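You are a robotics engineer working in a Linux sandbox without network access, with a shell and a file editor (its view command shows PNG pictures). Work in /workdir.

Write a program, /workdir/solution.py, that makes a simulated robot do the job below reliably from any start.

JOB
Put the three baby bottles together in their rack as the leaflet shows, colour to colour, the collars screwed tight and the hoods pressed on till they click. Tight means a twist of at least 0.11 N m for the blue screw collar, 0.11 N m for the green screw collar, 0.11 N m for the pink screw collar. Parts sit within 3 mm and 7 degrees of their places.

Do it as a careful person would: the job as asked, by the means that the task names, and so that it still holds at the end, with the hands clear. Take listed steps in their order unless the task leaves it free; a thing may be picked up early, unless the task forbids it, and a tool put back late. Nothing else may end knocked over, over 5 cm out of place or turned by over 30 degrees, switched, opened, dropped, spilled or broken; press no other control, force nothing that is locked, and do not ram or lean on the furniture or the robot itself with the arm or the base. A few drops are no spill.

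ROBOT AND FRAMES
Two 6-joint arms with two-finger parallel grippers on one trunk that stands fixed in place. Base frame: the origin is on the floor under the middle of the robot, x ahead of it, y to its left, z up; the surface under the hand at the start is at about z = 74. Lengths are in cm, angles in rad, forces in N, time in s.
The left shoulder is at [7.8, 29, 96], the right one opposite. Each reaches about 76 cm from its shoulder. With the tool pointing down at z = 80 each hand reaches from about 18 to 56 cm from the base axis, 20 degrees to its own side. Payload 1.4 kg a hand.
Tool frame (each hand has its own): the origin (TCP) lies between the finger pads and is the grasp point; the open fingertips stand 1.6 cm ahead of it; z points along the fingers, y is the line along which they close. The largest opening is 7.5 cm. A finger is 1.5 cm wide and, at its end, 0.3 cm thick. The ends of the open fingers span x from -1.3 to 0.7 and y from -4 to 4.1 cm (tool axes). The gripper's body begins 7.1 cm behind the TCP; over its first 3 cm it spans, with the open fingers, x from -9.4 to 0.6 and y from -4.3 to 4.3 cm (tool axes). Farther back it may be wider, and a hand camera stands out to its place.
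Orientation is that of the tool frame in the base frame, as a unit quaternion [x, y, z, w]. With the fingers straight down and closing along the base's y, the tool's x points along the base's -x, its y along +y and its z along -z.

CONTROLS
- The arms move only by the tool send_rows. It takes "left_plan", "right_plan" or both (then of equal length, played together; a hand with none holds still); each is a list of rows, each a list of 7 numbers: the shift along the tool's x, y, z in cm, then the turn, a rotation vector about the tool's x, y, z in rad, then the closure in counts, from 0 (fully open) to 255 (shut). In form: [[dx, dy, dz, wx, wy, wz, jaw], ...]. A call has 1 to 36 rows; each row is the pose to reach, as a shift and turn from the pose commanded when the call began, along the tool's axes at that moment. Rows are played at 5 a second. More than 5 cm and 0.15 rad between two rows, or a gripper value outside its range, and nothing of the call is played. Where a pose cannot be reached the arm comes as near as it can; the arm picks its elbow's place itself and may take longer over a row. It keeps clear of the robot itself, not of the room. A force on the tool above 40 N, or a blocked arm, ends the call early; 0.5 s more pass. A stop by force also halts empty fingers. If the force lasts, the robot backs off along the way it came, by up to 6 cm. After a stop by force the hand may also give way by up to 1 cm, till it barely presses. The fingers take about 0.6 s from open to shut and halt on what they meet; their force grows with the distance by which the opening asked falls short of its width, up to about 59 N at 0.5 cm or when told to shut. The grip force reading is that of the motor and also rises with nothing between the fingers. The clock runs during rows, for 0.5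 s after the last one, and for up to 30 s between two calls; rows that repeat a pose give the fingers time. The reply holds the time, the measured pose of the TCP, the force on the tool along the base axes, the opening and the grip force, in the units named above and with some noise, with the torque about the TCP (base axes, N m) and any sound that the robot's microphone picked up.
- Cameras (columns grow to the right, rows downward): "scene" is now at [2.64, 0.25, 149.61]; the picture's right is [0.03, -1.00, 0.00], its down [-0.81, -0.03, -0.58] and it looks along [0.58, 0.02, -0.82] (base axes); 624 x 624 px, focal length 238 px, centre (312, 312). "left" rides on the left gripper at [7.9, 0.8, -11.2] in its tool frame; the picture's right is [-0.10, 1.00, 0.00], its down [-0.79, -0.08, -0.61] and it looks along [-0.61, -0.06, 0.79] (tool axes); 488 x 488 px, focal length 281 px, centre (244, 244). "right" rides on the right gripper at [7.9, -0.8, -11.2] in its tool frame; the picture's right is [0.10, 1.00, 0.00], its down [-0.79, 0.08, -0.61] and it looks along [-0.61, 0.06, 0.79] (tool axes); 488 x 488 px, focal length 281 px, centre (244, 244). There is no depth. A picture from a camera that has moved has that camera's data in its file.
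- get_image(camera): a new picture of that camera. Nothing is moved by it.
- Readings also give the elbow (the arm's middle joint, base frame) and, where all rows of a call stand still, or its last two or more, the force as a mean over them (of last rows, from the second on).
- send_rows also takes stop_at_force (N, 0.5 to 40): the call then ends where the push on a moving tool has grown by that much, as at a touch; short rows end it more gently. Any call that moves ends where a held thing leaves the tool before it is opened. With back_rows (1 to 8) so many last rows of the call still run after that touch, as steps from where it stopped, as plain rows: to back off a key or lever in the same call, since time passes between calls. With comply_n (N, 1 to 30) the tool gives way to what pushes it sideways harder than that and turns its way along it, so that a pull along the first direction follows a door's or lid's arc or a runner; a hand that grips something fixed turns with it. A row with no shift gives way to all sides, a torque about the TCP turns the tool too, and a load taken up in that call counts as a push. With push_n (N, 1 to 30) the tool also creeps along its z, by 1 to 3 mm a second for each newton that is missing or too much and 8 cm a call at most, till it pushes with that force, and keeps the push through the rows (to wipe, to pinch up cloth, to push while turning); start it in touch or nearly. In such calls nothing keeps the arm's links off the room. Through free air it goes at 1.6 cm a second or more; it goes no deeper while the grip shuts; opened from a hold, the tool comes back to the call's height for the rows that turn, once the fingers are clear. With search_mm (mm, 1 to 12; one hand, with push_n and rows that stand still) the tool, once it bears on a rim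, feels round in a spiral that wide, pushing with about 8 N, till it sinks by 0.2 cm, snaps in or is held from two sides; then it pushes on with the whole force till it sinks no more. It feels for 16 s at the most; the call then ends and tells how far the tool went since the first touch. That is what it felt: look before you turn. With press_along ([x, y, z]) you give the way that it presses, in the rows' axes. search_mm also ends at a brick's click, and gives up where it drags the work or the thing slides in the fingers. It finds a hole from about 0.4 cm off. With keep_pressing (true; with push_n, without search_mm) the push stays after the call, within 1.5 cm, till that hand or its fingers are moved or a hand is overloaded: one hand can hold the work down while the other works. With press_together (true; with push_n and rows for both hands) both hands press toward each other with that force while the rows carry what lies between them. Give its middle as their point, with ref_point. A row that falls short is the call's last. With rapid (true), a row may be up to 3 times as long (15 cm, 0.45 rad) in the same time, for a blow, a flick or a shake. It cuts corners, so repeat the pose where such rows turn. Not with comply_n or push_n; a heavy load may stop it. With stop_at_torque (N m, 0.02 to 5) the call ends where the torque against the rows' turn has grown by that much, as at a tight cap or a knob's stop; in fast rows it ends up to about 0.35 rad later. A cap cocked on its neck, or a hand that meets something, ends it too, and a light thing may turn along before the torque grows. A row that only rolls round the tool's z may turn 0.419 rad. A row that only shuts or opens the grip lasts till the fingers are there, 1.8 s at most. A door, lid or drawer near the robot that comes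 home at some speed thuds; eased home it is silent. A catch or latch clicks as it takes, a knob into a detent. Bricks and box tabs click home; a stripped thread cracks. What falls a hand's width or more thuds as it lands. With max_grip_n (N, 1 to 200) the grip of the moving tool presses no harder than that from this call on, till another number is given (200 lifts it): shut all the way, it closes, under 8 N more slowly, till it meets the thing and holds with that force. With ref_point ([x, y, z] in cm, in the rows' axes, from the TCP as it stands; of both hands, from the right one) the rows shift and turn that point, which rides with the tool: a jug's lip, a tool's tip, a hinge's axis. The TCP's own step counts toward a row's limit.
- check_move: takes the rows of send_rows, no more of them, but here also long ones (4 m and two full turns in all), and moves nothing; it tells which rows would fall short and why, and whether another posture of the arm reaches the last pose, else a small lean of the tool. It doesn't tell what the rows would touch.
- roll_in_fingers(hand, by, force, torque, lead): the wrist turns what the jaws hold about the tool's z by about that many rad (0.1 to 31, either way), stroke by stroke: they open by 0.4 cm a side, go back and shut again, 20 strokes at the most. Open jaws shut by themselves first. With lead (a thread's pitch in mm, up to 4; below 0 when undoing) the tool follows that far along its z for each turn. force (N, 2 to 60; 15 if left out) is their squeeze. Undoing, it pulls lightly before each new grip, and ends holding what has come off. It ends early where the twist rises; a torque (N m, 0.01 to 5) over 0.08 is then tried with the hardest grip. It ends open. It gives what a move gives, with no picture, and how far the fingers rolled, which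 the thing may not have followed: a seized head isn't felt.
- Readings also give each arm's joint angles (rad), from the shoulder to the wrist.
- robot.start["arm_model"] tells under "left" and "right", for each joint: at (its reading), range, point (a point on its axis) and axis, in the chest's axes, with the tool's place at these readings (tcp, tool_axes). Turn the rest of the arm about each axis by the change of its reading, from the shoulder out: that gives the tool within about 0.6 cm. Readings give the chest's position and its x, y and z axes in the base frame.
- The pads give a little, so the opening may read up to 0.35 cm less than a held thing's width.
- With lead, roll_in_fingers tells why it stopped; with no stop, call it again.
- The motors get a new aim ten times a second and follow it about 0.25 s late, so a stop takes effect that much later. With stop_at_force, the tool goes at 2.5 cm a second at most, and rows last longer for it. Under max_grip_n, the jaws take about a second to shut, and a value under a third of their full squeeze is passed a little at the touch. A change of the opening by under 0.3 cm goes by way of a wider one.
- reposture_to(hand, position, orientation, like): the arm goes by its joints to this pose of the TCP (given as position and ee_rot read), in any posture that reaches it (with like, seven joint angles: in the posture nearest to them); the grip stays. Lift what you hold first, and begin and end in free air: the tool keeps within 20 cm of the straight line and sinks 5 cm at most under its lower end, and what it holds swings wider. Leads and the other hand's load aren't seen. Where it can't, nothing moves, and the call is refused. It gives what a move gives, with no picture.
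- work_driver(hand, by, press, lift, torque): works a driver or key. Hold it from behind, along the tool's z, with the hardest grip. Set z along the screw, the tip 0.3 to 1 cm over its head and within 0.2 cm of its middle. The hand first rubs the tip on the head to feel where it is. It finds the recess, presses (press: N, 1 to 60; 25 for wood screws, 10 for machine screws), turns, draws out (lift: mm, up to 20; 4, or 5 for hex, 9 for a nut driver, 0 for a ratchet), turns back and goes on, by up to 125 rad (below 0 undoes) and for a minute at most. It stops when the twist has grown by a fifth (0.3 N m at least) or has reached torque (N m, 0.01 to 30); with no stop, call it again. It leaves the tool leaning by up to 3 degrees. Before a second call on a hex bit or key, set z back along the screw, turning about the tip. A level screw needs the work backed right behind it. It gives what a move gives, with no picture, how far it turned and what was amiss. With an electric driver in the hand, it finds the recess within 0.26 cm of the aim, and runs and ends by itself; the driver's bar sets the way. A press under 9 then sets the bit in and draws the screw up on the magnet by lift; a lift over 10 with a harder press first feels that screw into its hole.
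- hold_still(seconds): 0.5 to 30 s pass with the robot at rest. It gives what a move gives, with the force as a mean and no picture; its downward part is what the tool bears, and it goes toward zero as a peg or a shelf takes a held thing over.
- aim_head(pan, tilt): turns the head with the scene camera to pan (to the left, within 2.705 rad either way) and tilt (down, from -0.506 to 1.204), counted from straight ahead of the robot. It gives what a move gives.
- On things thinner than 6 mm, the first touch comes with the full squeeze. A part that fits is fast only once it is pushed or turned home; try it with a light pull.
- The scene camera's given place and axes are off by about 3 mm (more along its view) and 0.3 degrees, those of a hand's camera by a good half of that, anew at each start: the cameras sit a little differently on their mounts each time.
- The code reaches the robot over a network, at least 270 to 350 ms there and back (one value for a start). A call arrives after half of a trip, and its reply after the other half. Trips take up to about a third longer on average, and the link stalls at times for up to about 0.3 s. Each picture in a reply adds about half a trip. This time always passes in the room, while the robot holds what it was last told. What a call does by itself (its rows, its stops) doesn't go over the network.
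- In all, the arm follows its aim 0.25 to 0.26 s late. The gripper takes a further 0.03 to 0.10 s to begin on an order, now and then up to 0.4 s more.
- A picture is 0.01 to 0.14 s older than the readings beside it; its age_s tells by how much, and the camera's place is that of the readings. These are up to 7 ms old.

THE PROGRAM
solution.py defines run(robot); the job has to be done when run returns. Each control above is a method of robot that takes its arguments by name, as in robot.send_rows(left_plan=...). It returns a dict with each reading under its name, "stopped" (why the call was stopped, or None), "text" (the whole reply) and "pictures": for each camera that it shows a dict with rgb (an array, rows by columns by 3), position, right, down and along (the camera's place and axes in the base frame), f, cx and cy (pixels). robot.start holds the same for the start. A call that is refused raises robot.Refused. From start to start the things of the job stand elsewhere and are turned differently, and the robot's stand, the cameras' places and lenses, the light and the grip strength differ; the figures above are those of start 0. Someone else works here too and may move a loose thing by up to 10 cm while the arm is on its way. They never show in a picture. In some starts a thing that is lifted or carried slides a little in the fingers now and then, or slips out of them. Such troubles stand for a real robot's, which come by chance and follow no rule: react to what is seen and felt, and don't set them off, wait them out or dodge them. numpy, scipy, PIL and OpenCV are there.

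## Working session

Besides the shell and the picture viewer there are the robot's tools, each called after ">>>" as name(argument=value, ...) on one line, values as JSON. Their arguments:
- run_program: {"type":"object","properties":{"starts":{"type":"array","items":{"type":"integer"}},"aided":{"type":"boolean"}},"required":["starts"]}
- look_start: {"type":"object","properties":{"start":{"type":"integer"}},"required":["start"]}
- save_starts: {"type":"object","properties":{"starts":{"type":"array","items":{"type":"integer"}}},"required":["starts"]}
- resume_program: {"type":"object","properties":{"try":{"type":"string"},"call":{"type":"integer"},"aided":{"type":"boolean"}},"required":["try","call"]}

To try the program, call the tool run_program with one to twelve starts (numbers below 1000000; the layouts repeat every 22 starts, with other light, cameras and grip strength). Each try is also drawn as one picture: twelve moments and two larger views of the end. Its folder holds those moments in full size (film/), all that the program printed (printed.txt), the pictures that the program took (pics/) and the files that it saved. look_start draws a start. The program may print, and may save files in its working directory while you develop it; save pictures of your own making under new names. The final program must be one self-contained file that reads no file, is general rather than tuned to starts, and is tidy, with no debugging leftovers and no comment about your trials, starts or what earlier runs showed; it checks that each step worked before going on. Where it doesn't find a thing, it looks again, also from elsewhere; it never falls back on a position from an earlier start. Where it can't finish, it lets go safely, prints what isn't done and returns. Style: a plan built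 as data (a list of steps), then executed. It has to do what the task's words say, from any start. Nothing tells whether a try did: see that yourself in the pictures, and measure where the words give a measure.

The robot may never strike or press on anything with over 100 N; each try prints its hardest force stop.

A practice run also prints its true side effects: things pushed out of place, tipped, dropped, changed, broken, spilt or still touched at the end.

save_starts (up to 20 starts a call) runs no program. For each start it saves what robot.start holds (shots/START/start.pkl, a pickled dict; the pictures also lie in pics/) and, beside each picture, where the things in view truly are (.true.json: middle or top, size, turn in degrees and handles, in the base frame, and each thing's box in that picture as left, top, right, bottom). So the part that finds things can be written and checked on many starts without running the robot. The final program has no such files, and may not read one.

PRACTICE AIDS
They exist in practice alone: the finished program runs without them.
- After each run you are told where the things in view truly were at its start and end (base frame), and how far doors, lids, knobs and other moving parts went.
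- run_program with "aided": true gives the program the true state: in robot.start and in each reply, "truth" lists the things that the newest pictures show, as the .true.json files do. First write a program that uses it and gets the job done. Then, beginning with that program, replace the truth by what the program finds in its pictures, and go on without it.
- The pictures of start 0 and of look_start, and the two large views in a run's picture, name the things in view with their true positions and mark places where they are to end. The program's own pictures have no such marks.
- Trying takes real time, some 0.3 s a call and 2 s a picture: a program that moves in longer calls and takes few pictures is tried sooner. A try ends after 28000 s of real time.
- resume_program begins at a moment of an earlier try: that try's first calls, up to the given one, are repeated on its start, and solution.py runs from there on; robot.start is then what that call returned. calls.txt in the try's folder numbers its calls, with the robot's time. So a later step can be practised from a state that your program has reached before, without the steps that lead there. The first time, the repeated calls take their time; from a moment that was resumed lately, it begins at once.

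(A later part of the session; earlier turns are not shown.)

View /workdir/tmp/a.png

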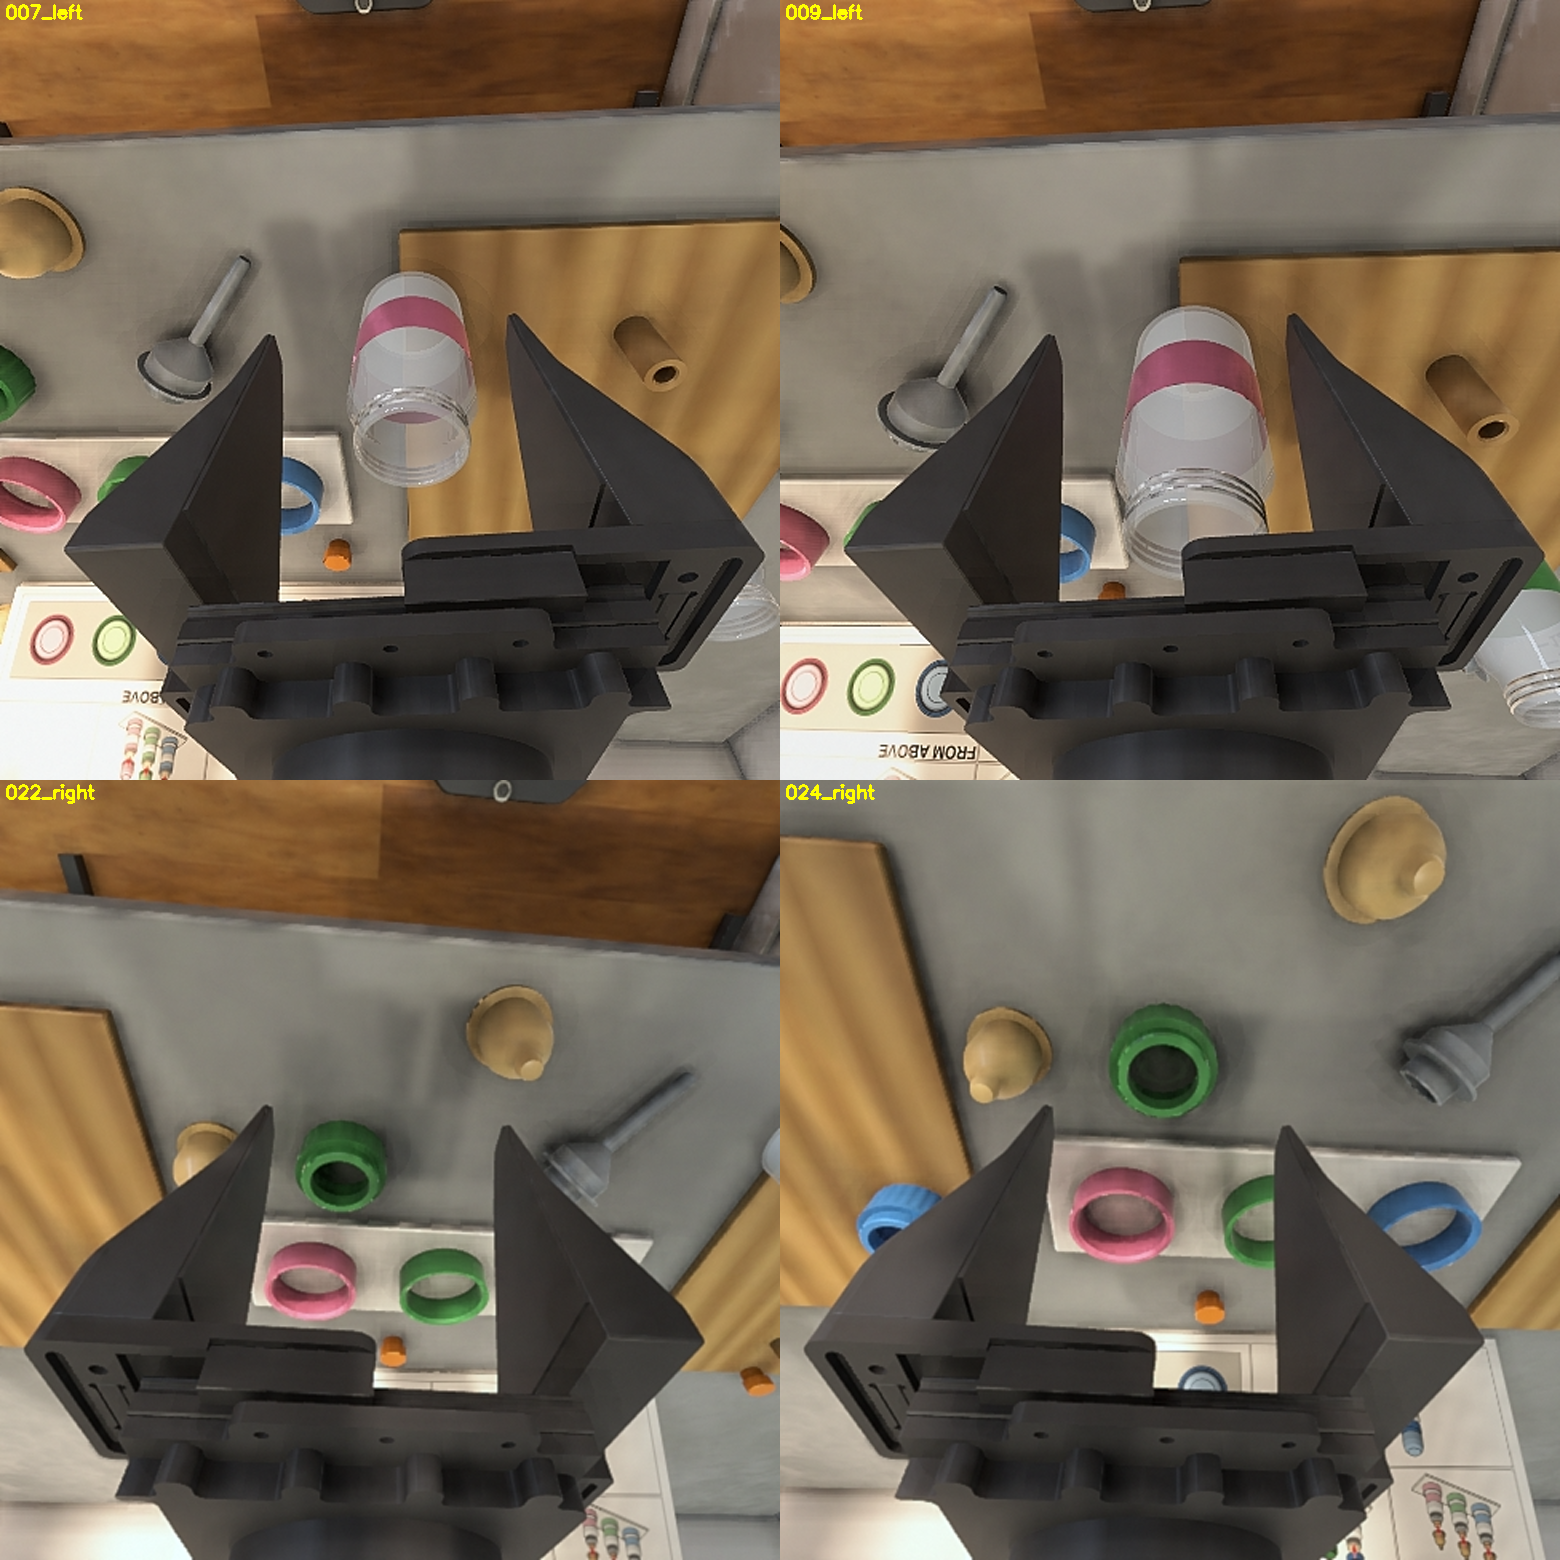

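View /workdir/tmp/b.png

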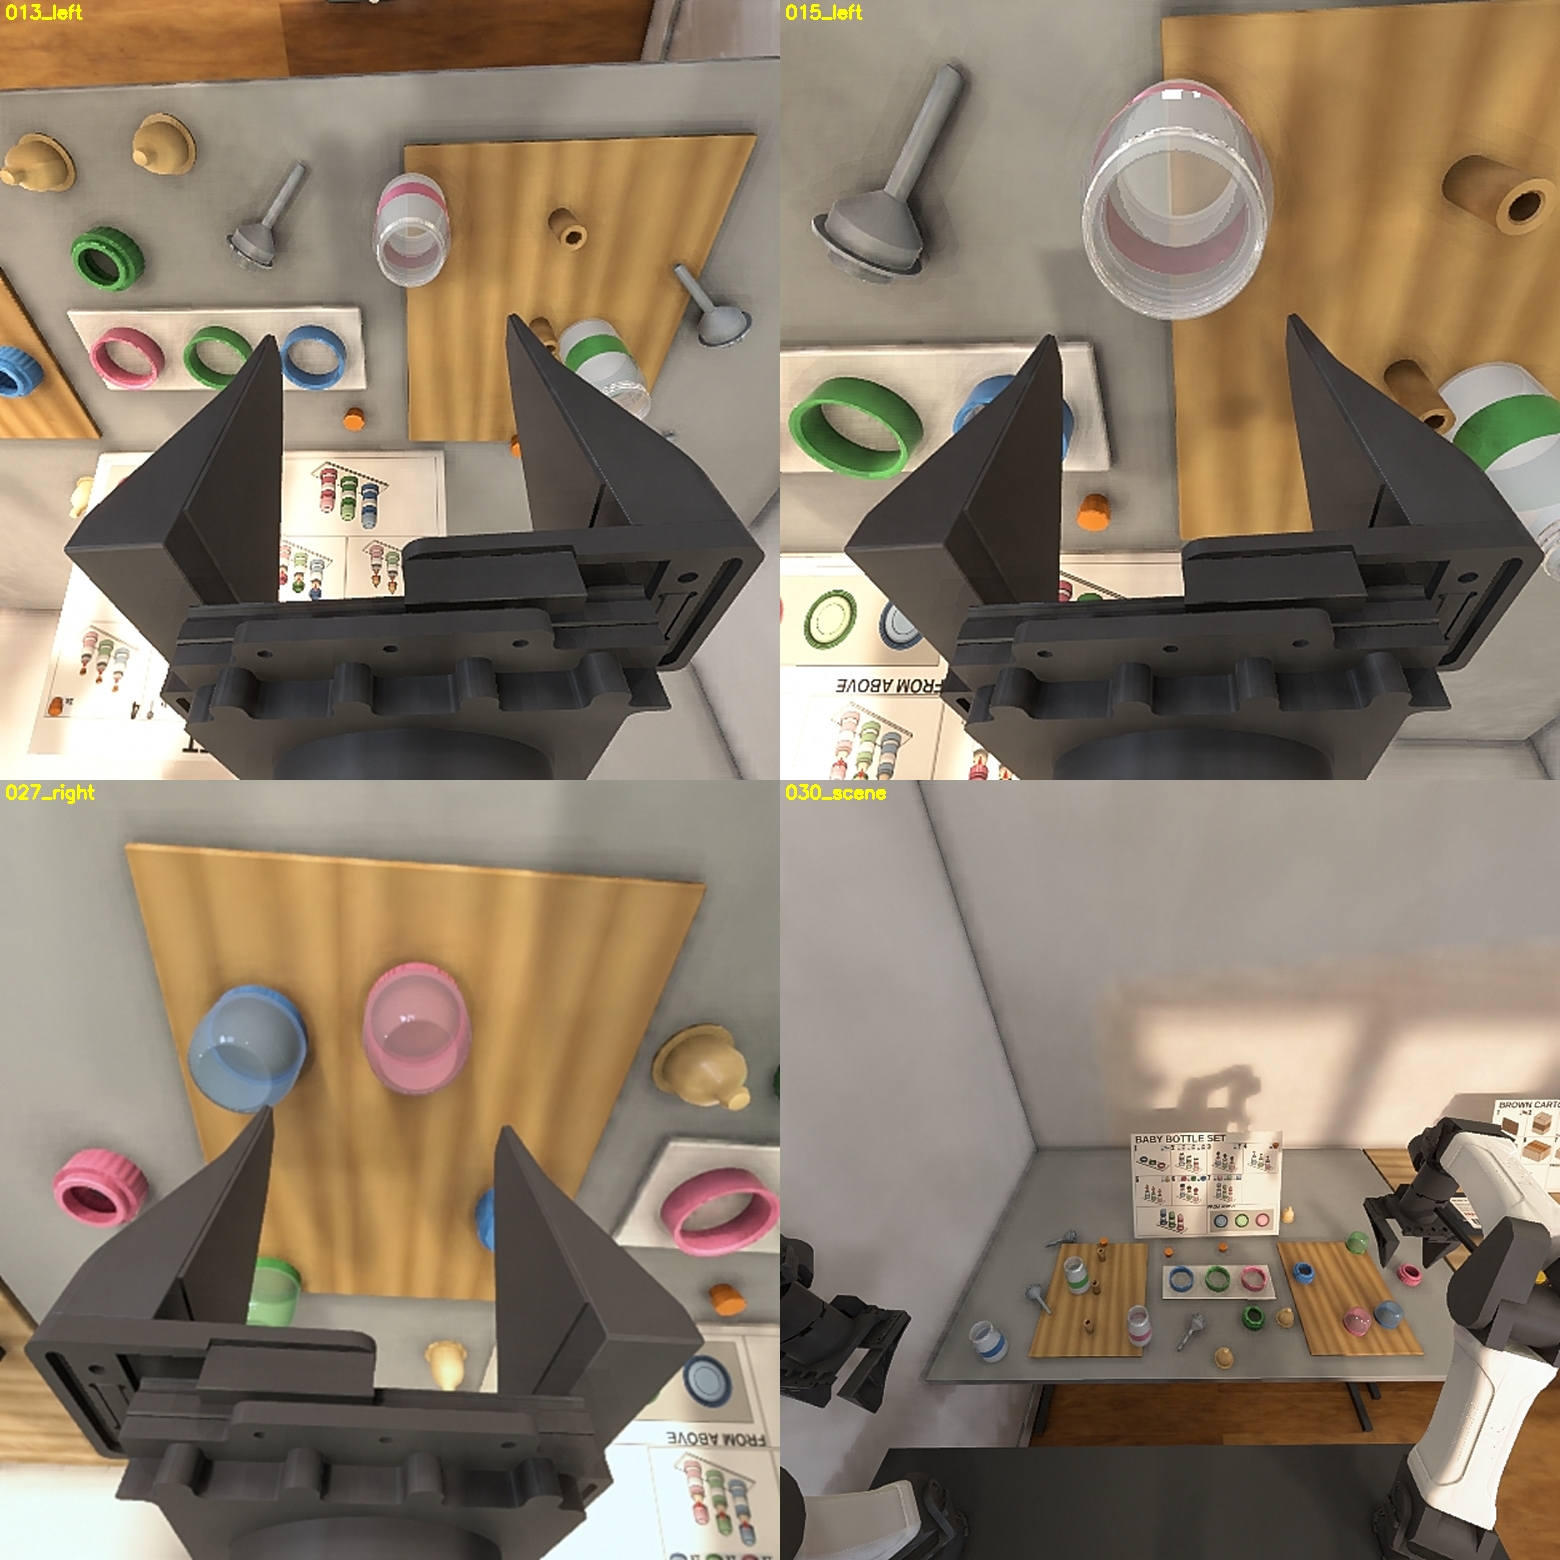

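```bash
cd /workdir; cat > tmp/k.py <<'E'
import pickle,numpy as np
from scipy.spatial.transform import Rotation as Ro
np.set_printoptions(precision=3,suppress=True)
for s in (0,1,5):
  st=pickle.load(open(f'shots/{s}/start.pkl','rb'))
  for h in ('left','right'):
    m=st['arm_model'][h];P=np.array(m['point']);A=np.array(m['axis']);t=np.array(m['tcp']);T=np.array(m['tool_axes']).T
    tgt=[0,0,0,0,0,np.pi/2,0]
    for i in range(7):
        if i==2: continue
        a=A[i]/np.linalg.norm(A[i]);R=Ro.from_rotvec(a*(tgt[i]-m['at'][i])).as_matrix()
        P[i+1:]=(P[i+1:]-P[i])@R.T+P[i];A[i+1:]=A[i+1:]@R.T;t=R@(t-P[i])+P[i];T=R@T
    print(s,h);print(np.hstack([P,A]));print(t);print(T)
    p=st['pictures'][h];Rt=Ro.from_quat(st[h+'_ee_rot']).as_matrix()
    print('cam',Rt.T@(p['position']-st[h+'_position']),Rt.T@p['right'],Rt.T@p['down'],Rt.T@p['along'])
E
python3 tmp/k.py
```

```text
0 left
[[ 6.    30.    -4.09   0.     0.    -1.   ]
 [ 8.005 29.995 -0.     0.     1.     0.   ]
 [ 8.005 29.995 -0.     0.     0.     0.   ]
 [ 8.    29.998 26.399  0.     1.     0.   ]
 [ 1.995 29.996 50.896  0.     1.    -0.   ]
 [-1.953 30.002 58.301 -1.     0.    -0.   ]
 [ 1.996 29.999 61.827  0.    -0.    -1.   ]]
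[ 6.394 29.996 74.928]
[[ 1. -0. -0.]
 [ 0.  1.  0.]
 [ 0. -0.  1.]]
cam [  7.977   0.777 -11.321] [-0.098  0.995  0.001] [-0.787 -0.077 -0.612] [-0.609 -0.061  0.791]
0 right
[[  6.    -30.     -4.09    0.      0.      1.   ]
 [  8.003 -30.001   0.      0.      1.      0.   ]
 [  8.003 -30.001   0.      0.      0.      0.   ]
 [  7.999 -29.998  26.401   0.      1.      0.   ]
 [  2.001 -29.992  50.901   0.      1.      0.   ]
 [ -1.953 -30.001  58.304   1.     -0.      0.   ]
 [  1.995 -30.003  61.831  -0.     -0.      1.   ]]
[  6.402 -30.007  74.926]
[[ 1.  0. -0.]
 [ 0.  1. -0.]
 [ 0.  0.  1.]]
cam [  8.009  -0.788 -11.179] [ 0.097  0.995 -0.   ] [-0.787  0.076 -0.612] [-0.609  0.06   0.791]
1 left
[[ 6.    30.    -4.09   0.     0.    -1.   ]
 [ 7.999 30.001  0.     0.     1.     0.   ]
 [ 7.999 30.001  0.     0.     0.     0.   ]
 [ 8.003 29.996 26.406  0.     1.     0.   ]
 [ 2.005 29.996 50.9    0.     1.     0.   ]
 [-1.944 29.996 58.307 -1.     0.     0.   ]
 [ 2.003 29.998 61.83  -0.    -0.    -1.   ]]
[ 6.403 29.995 74.935]
[[ 1. -0.  0.]
 [ 0.  1.  0.]
 [-0.  0.  1.]]
cam [  7.855   0.716 -11.291] [-0.099  0.995  0.002] [-0.788 -0.077 -0.61 ] [-0.607 -0.062  0.792]
1 right
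[[  6.    -30.     -4.09    0.      0.      1.   ]
 [  8.    -30.001   0.     -0.      1.      0.   ]
 [  8.    -30.001   0.      0.      0.      0.   ]
 [  8.    -29.993  26.403  -0.      1.      0.   ]
 [  1.999 -29.994  50.906  -0.      1.      0.   ]
 [ -1.947 -29.999  58.313   1.      0.     -0.   ]
 [  1.999 -29.999  61.836   0.      0.      1.   ]]
[  6.402 -30.004  74.943]
[[ 1.  0.  0.]
 [-0.  1.  0.]
 [-0. -0.  1.]]
cam [  7.908  -0.833 -11.199] [0.096 0.995 0.002] [-0.788  0.077 -0.611] [-0.608  0.057  0.792]
5 left
[[ 6.    30.    -4.09   0.     0.    -1.   ]
 [ 7.996 30.    -0.    -0.     1.     0.   ]
 [ 7.996 30.    -0.     0.     0.     0.   ]
 [ 8.002 29.999 26.398 -0.     1.    -0.   ]
 [ 1.996 29.997 50.89  -0.     1.    -0.   ]
 [-1.959 29.995 58.295 -1.    -0.    -0.   ]
 [ 1.992 29.994 61.82   0.    -0.    -1.   ]]
[ 6.39  29.999 74.928]
[[ 1. -0. -0.]
 [ 0.  1.  0.]
 [ 0. -0.  1.]]
cam [  7.855   0.76  -11.289] [-0.097  0.995 -0.   ] [-0.787 -0.077 -0.612] [-0.609 -0.059  0.791]
5 right
[[  6.    -30.     -4.09    0.      0.      1.   ]
 [  7.996 -30.      0.      0.      1.      0.   ]
 [  7.996 -30.      0.      0.      0.      0.   ]
 [  7.998 -30.001  26.399   0.      1.      0.   ]
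 [  1.996 -30.     50.905   0.      1.     -0.   ]
 [ -1.945 -29.999  58.305   1.     -0.      0.   ]
 [  2.002 -30.001  61.836  -0.     -0.      1.   ]]
[  6.4   -30.005  74.934]
[[ 1.  0. -0.]
 [ 0.  1. -0.]
 [ 0.  0.  1.]]
cam [  7.838  -0.832 -11.214] [ 0.096  0.995 -0.001] [-0.788  0.076 -0.611] [-0.608  0.059  0.792]
```

```bash
cd /workdir; cat > tmp/k2.py <<'E'
import pickle,numpy as np,cv2
from scipy.spatial.transform import Rotation as Ro
np.set_printoptions(precision=3,suppress=True,linewidth=200)
rows=[]
for h in ('left','right'):
  L=[];tiles=[]
  for s in range(26):
    st=pickle.load(open(f'shots/{s}/start.pkl','rb'))
    p=st['pictures'][h];Rt=Ro.from_quat(st[h+'_ee_rot']).as_matrix()
    c=Rt.T@(p['position']-st[h+'_position']);Rc=Rt.T@np.array([p['right'],p['down'],p['along']]).T
    L.append(np.r_[c,np.degrees(Ro.from_matrix(Rc).as_rotvec())])
    if s<12:
      t=[]
      for y in (-3.75,3.75):
        q=Rc.T@(np.array([0,y,1.6])-c);u=244+280.8*q[0]/q[2];v=244+280.8*q[1]/q[2]
        x0=(150 if y<0 else 300);y0=185
        im=cv2.resize(p['rgb'][y0:y0+40,x0:x0+40,::-1],None,fx=3,fy=3,interpolation=cv2.INTER_CUBIC).copy()
        cv2.circle(im,(int((u-x0)*3),int((v-y0)*3)),2,(0,0,255),-1);t.append(im)
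      tiles.append(np.vstack(t))
  L=np.array(L);print(h,L.mean(0),L.std(0));rows.append(np.hstack(tiles))
cv2.imwrite('tmp/a.png',np.vstack(rows))
E
python3 tmp/k2.py
```

```text
left [  7.909   0.773 -11.314 -28.426 -31.369  91.771] [0.035 0.046 0.017 0.077 0.07  0.062]
right [  7.916  -0.761 -11.208 -30.551 -27.717  81.114] [0.053 0.065 0.02  0.075 0.074 0.05 ]
```

View /workdir/tmp/a.png

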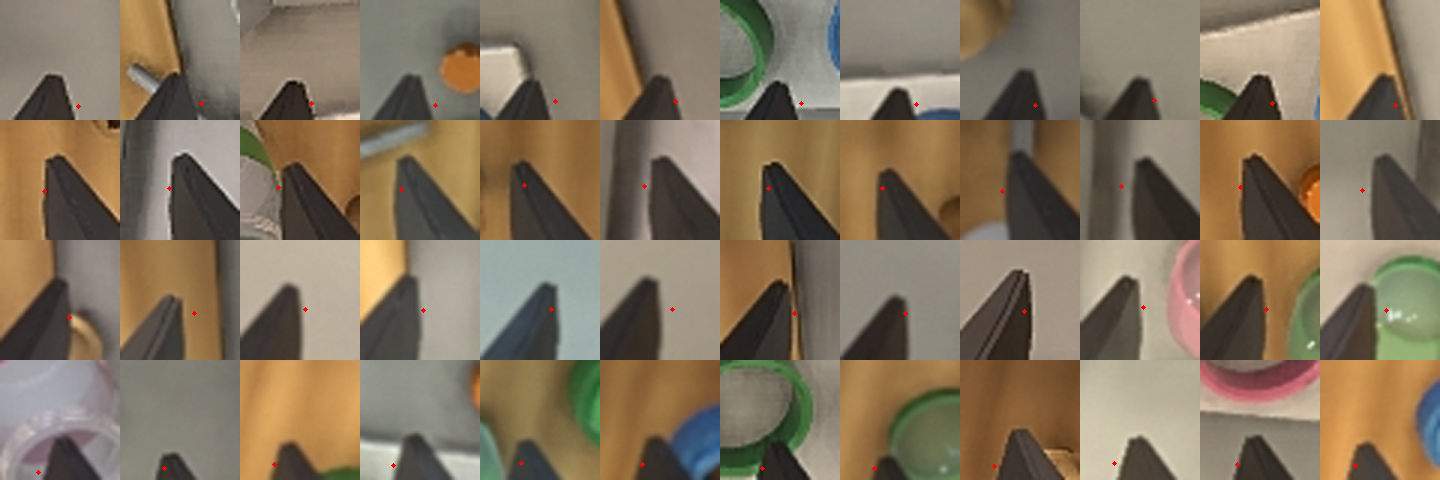

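```bash
cd /workdir; cat > klib.py <<'E'
import numpy as np, pickle, time
from scipy.spatial.transform import Rotation as Ro
np.set_printoptions(precision=2,suppress=True,linewidth=200)
SG={'left':-1.,'right':1.}
BASE={'left':np.array([6.,30,96]),'right':np.array([6.,-30,96])}
OFF=np.array([4.4,0,16.63]);L1=26.4;L2=np.hypot(6,24.5);DE=np.arctan2(6,24.5)
LO=np.array([-2.5,-1.53,.035,-1.536,-1.536,-2.059]);HI=np.array([2.5,2.05,3.05,1.536,1.536,2.059])
def rot(k,a):
    a=np.asarray(a,float);c,s=np.cos(a),np.sin(a);R=np.zeros(a.shape+(3,3));i,j=(k+1)%3,(k+2)%3
    R[...,k,k]=1;R[...,i,i]=c;R[...,j,j]=c;R[...,j,i]=s;R[...,i,j]=-s;return R
def fk(h,q):
    q=np.asarray(q,float);a1,q2,q3,q4,a5,a6=np.moveaxis(q,-1,0);ph=q2+q3+q4
    r=2+L1*np.sin(q2)+L2*np.sin(q2+q3-DE)+7.4*np.sin(ph);z=L1*np.cos(q2)+L2*np.cos(q2+q3-DE)+7.4*np.cos(ph)
    R=rot(2,a1)@rot(1,ph)@rot(0,a5)@rot(2,a6)
    return BASE[h]+np.stack([r*np.cos(a1),r*np.sin(a1),z],-1)+R@OFF,R
def ik(h,p,R):
    W=p-R@OFF-BASE[h];a1=np.arctan2(W[...,1],W[...,0]);M=rot(2,-a1)@R
    a5=-np.arcsin(np.clip(M[...,1,2],-1,1));ph=np.arctan2(M[...,0,2],M[...,2,2])%(2*np.pi);a6=np.arctan2(M[...,1,0],M[...,1,1])
    r=np.hypot(W[...,0],W[...,1])-2-7.4*np.sin(ph);z=W[...,2]-7.4*np.cos(ph)
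    c=(r*r+z*z-L1**2-L2**2)/(2*L1*L2);e=np.arccos(np.clip(c,-1,1))
    q2=np.arctan2(r,z)-np.arctan2(L2*np.sin(e),L1+L2*np.cos(e));q3=e+DE
    q=np.stack([a1,q2,q3,ph-q2-q3,a5,a6],-1)
    m=np.minimum(np.minimum(q-LO,HI-q).min(-1),np.where(c<1,e,1-c))
    return q,m
def jread(h,r):
    j=r[h+'_joint angles'];s=SG[h];return np.array([s*j[0],j[1],j[3],j[4],s*(j[5]-np.pi/2),s*j[6]])
def ori(yaw,tilt,roll=0):
    return rot(2,np.radians(yaw))@rot(1,np.pi-np.radians(tilt))@rot(2,np.radians(roll))
def azim(h,p): return np.degrees(np.arctan2(p[1]-BASE[h][1],p[0]-BASE[h][0]))
def rv(R): return Ro.from_matrix(R).as_rotvec()
def rm(w): return Ro.from_rotvec(w).as_matrix()
class Bot:
    def __init__(s,robot):
        s.r=robot;s.last=robot.start;s.cmd={h:s.pose(h) for h in SG};s.jaw={h:0 for h in SG};s.log=[];s.pics=[];s.verbose=True
    def pose(s,h): return np.array(s.last[h+'_position']),Ro.from_quat(s.last[h+'_ee_rot']).as_matrix()
    def play(s,h,poses,jaw=None,hold=0,**k):
        if jaw is not None:s.jaw[h]=jaw
        poses=list(poses)+[poses[-1]]*hold
        for i in range(0,len(poses),36):
            p0,R0=s.cmd[h];ch=poses[i:i+36]
            rows=[[*map(float,R0.T@(p-p0)),*map(float,rv(R0.T@R)),s.jaw[h]] for p,R in ch]
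            r=s.last=s.r.send_rows(**{h+'_plan':rows},**k);s.cmd[h]=ch[-1]
            extra=[l for l in r['text'].split('\n') if not l.startswith(('left_','right_','time','chest','head','left joints','right joints'))]
            if r['stopped']: s.cmd[h]=s.pose(h)
            s.log.append(dict(h=h,q=np.array([ik(h,*x)[0] for x in ch]),r={a:b for a,b in r.items() if a!='pictures'}))
            if s.verbose: print(f"[{r['time']}] {h} cmd",ch[-1][0],'at',r[h+'_position'],'F',r[h+'_wrist_force'],'T',r[h+'_wrist_torque'],'w',r[h+'_grip_width'],r[h+'_grasp_force'],r['stopped'] or '',*extra)
            if r['stopped']:break
        return r
    def jpath(s,h,q0,q1,step=4.):
        t=np.linspace(0,1,41)[:,None];P,R=fk(h,q0+(q1-q0)*t)
        d=np.linalg.norm(np.diff(P,axis=0),axis=1).max()*40;a=np.linalg.norm(rv(R[:-1].transpose(0,2,1)@R[1:]),axis=1).max()*40
        n=int(max(d/step,a/.135))+1;return list(zip(*fk(h,q0+(q1-q0)*np.linspace(0,1,n+1)[1:,None])))
    def go(s,h,p,R,step=4.,**k):
        q,m=ik(h,np.array(p,float),R);assert m>0,(h,p,q,m)
        return s.play(h,s.jpath(h,ik(h,*s.cmd[h])[0],q,step),**k)
    def line(s,h,p,R=None,step=2.,**k):
        p0,R0=s.cmd[h];p=np.array(p,float);R=R0 if R is None else R;w=rv(R0.T@R);n=int(max(np.linalg.norm(p-p0)/step,np.linalg.norm(w)/.13))+1
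        return s.play(h,[(p0+(p-p0)*i/n,R0@rm(w*i/n)) for i in range(1,n+1)],**k)
    def pic(s,c,tag=''):
        r=s.r.get_image(camera=c);d=dict(r['pictures'][c],cam=c,tag=tag,truth=r.get('truth'),read={a:b for a,b in s.last.items() if a not in('pictures','text')},n=len(s.log));s.pics.append(d);return d
    def save(s): pickle.dump(dict(log=s.log,pics=s.pics,start=s.r.start),open('data.pkl','wb'))
E
cat > solution.py <<'E'
import sys; sys.path.insert(0,'/workdir')
from klib import *
def run(robot):
    b=Bot(robot);rng=np.random.default_rng(1)
    park={'left':np.array([24,36,100.]),'right':np.array([22,-48,100.])}
    for h in SG: b.go(h,park[h],ori(azim(h,park[h]),10))
    b.last=robot.aim_head(pan=0,tilt=1.0);b.pic('scene')
    for h in SG:
        n=0
        while n<14:
            p=np.array([rng.uniform(35,56),-SG[h]*rng.uniform(-8,32),rng.uniform(89,98)])
            R=ori(azim(h,p)+rng.uniform(-60,60),rng.uniform(0,45),rng.uniform(-10,10))
            if ik(h,p,R)[1]<.12: continue
            n+=1
            b.go(h,p,R,hold=1);b.pic(h)
            if n%4==0:
                for d in ([0,0,1.],[0,0,1.],[0,0,-1.],[0,0,-1.],[.3,0,0],[.3,0,0],[.3,0,0]):
                    b.line(h,b.cmd[h][0]+d)
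                b.pic(h)
        b.go(h,park[h],ori(azim(h,park[h]),10))
    b.save()
E
```

```text
(no output)
```

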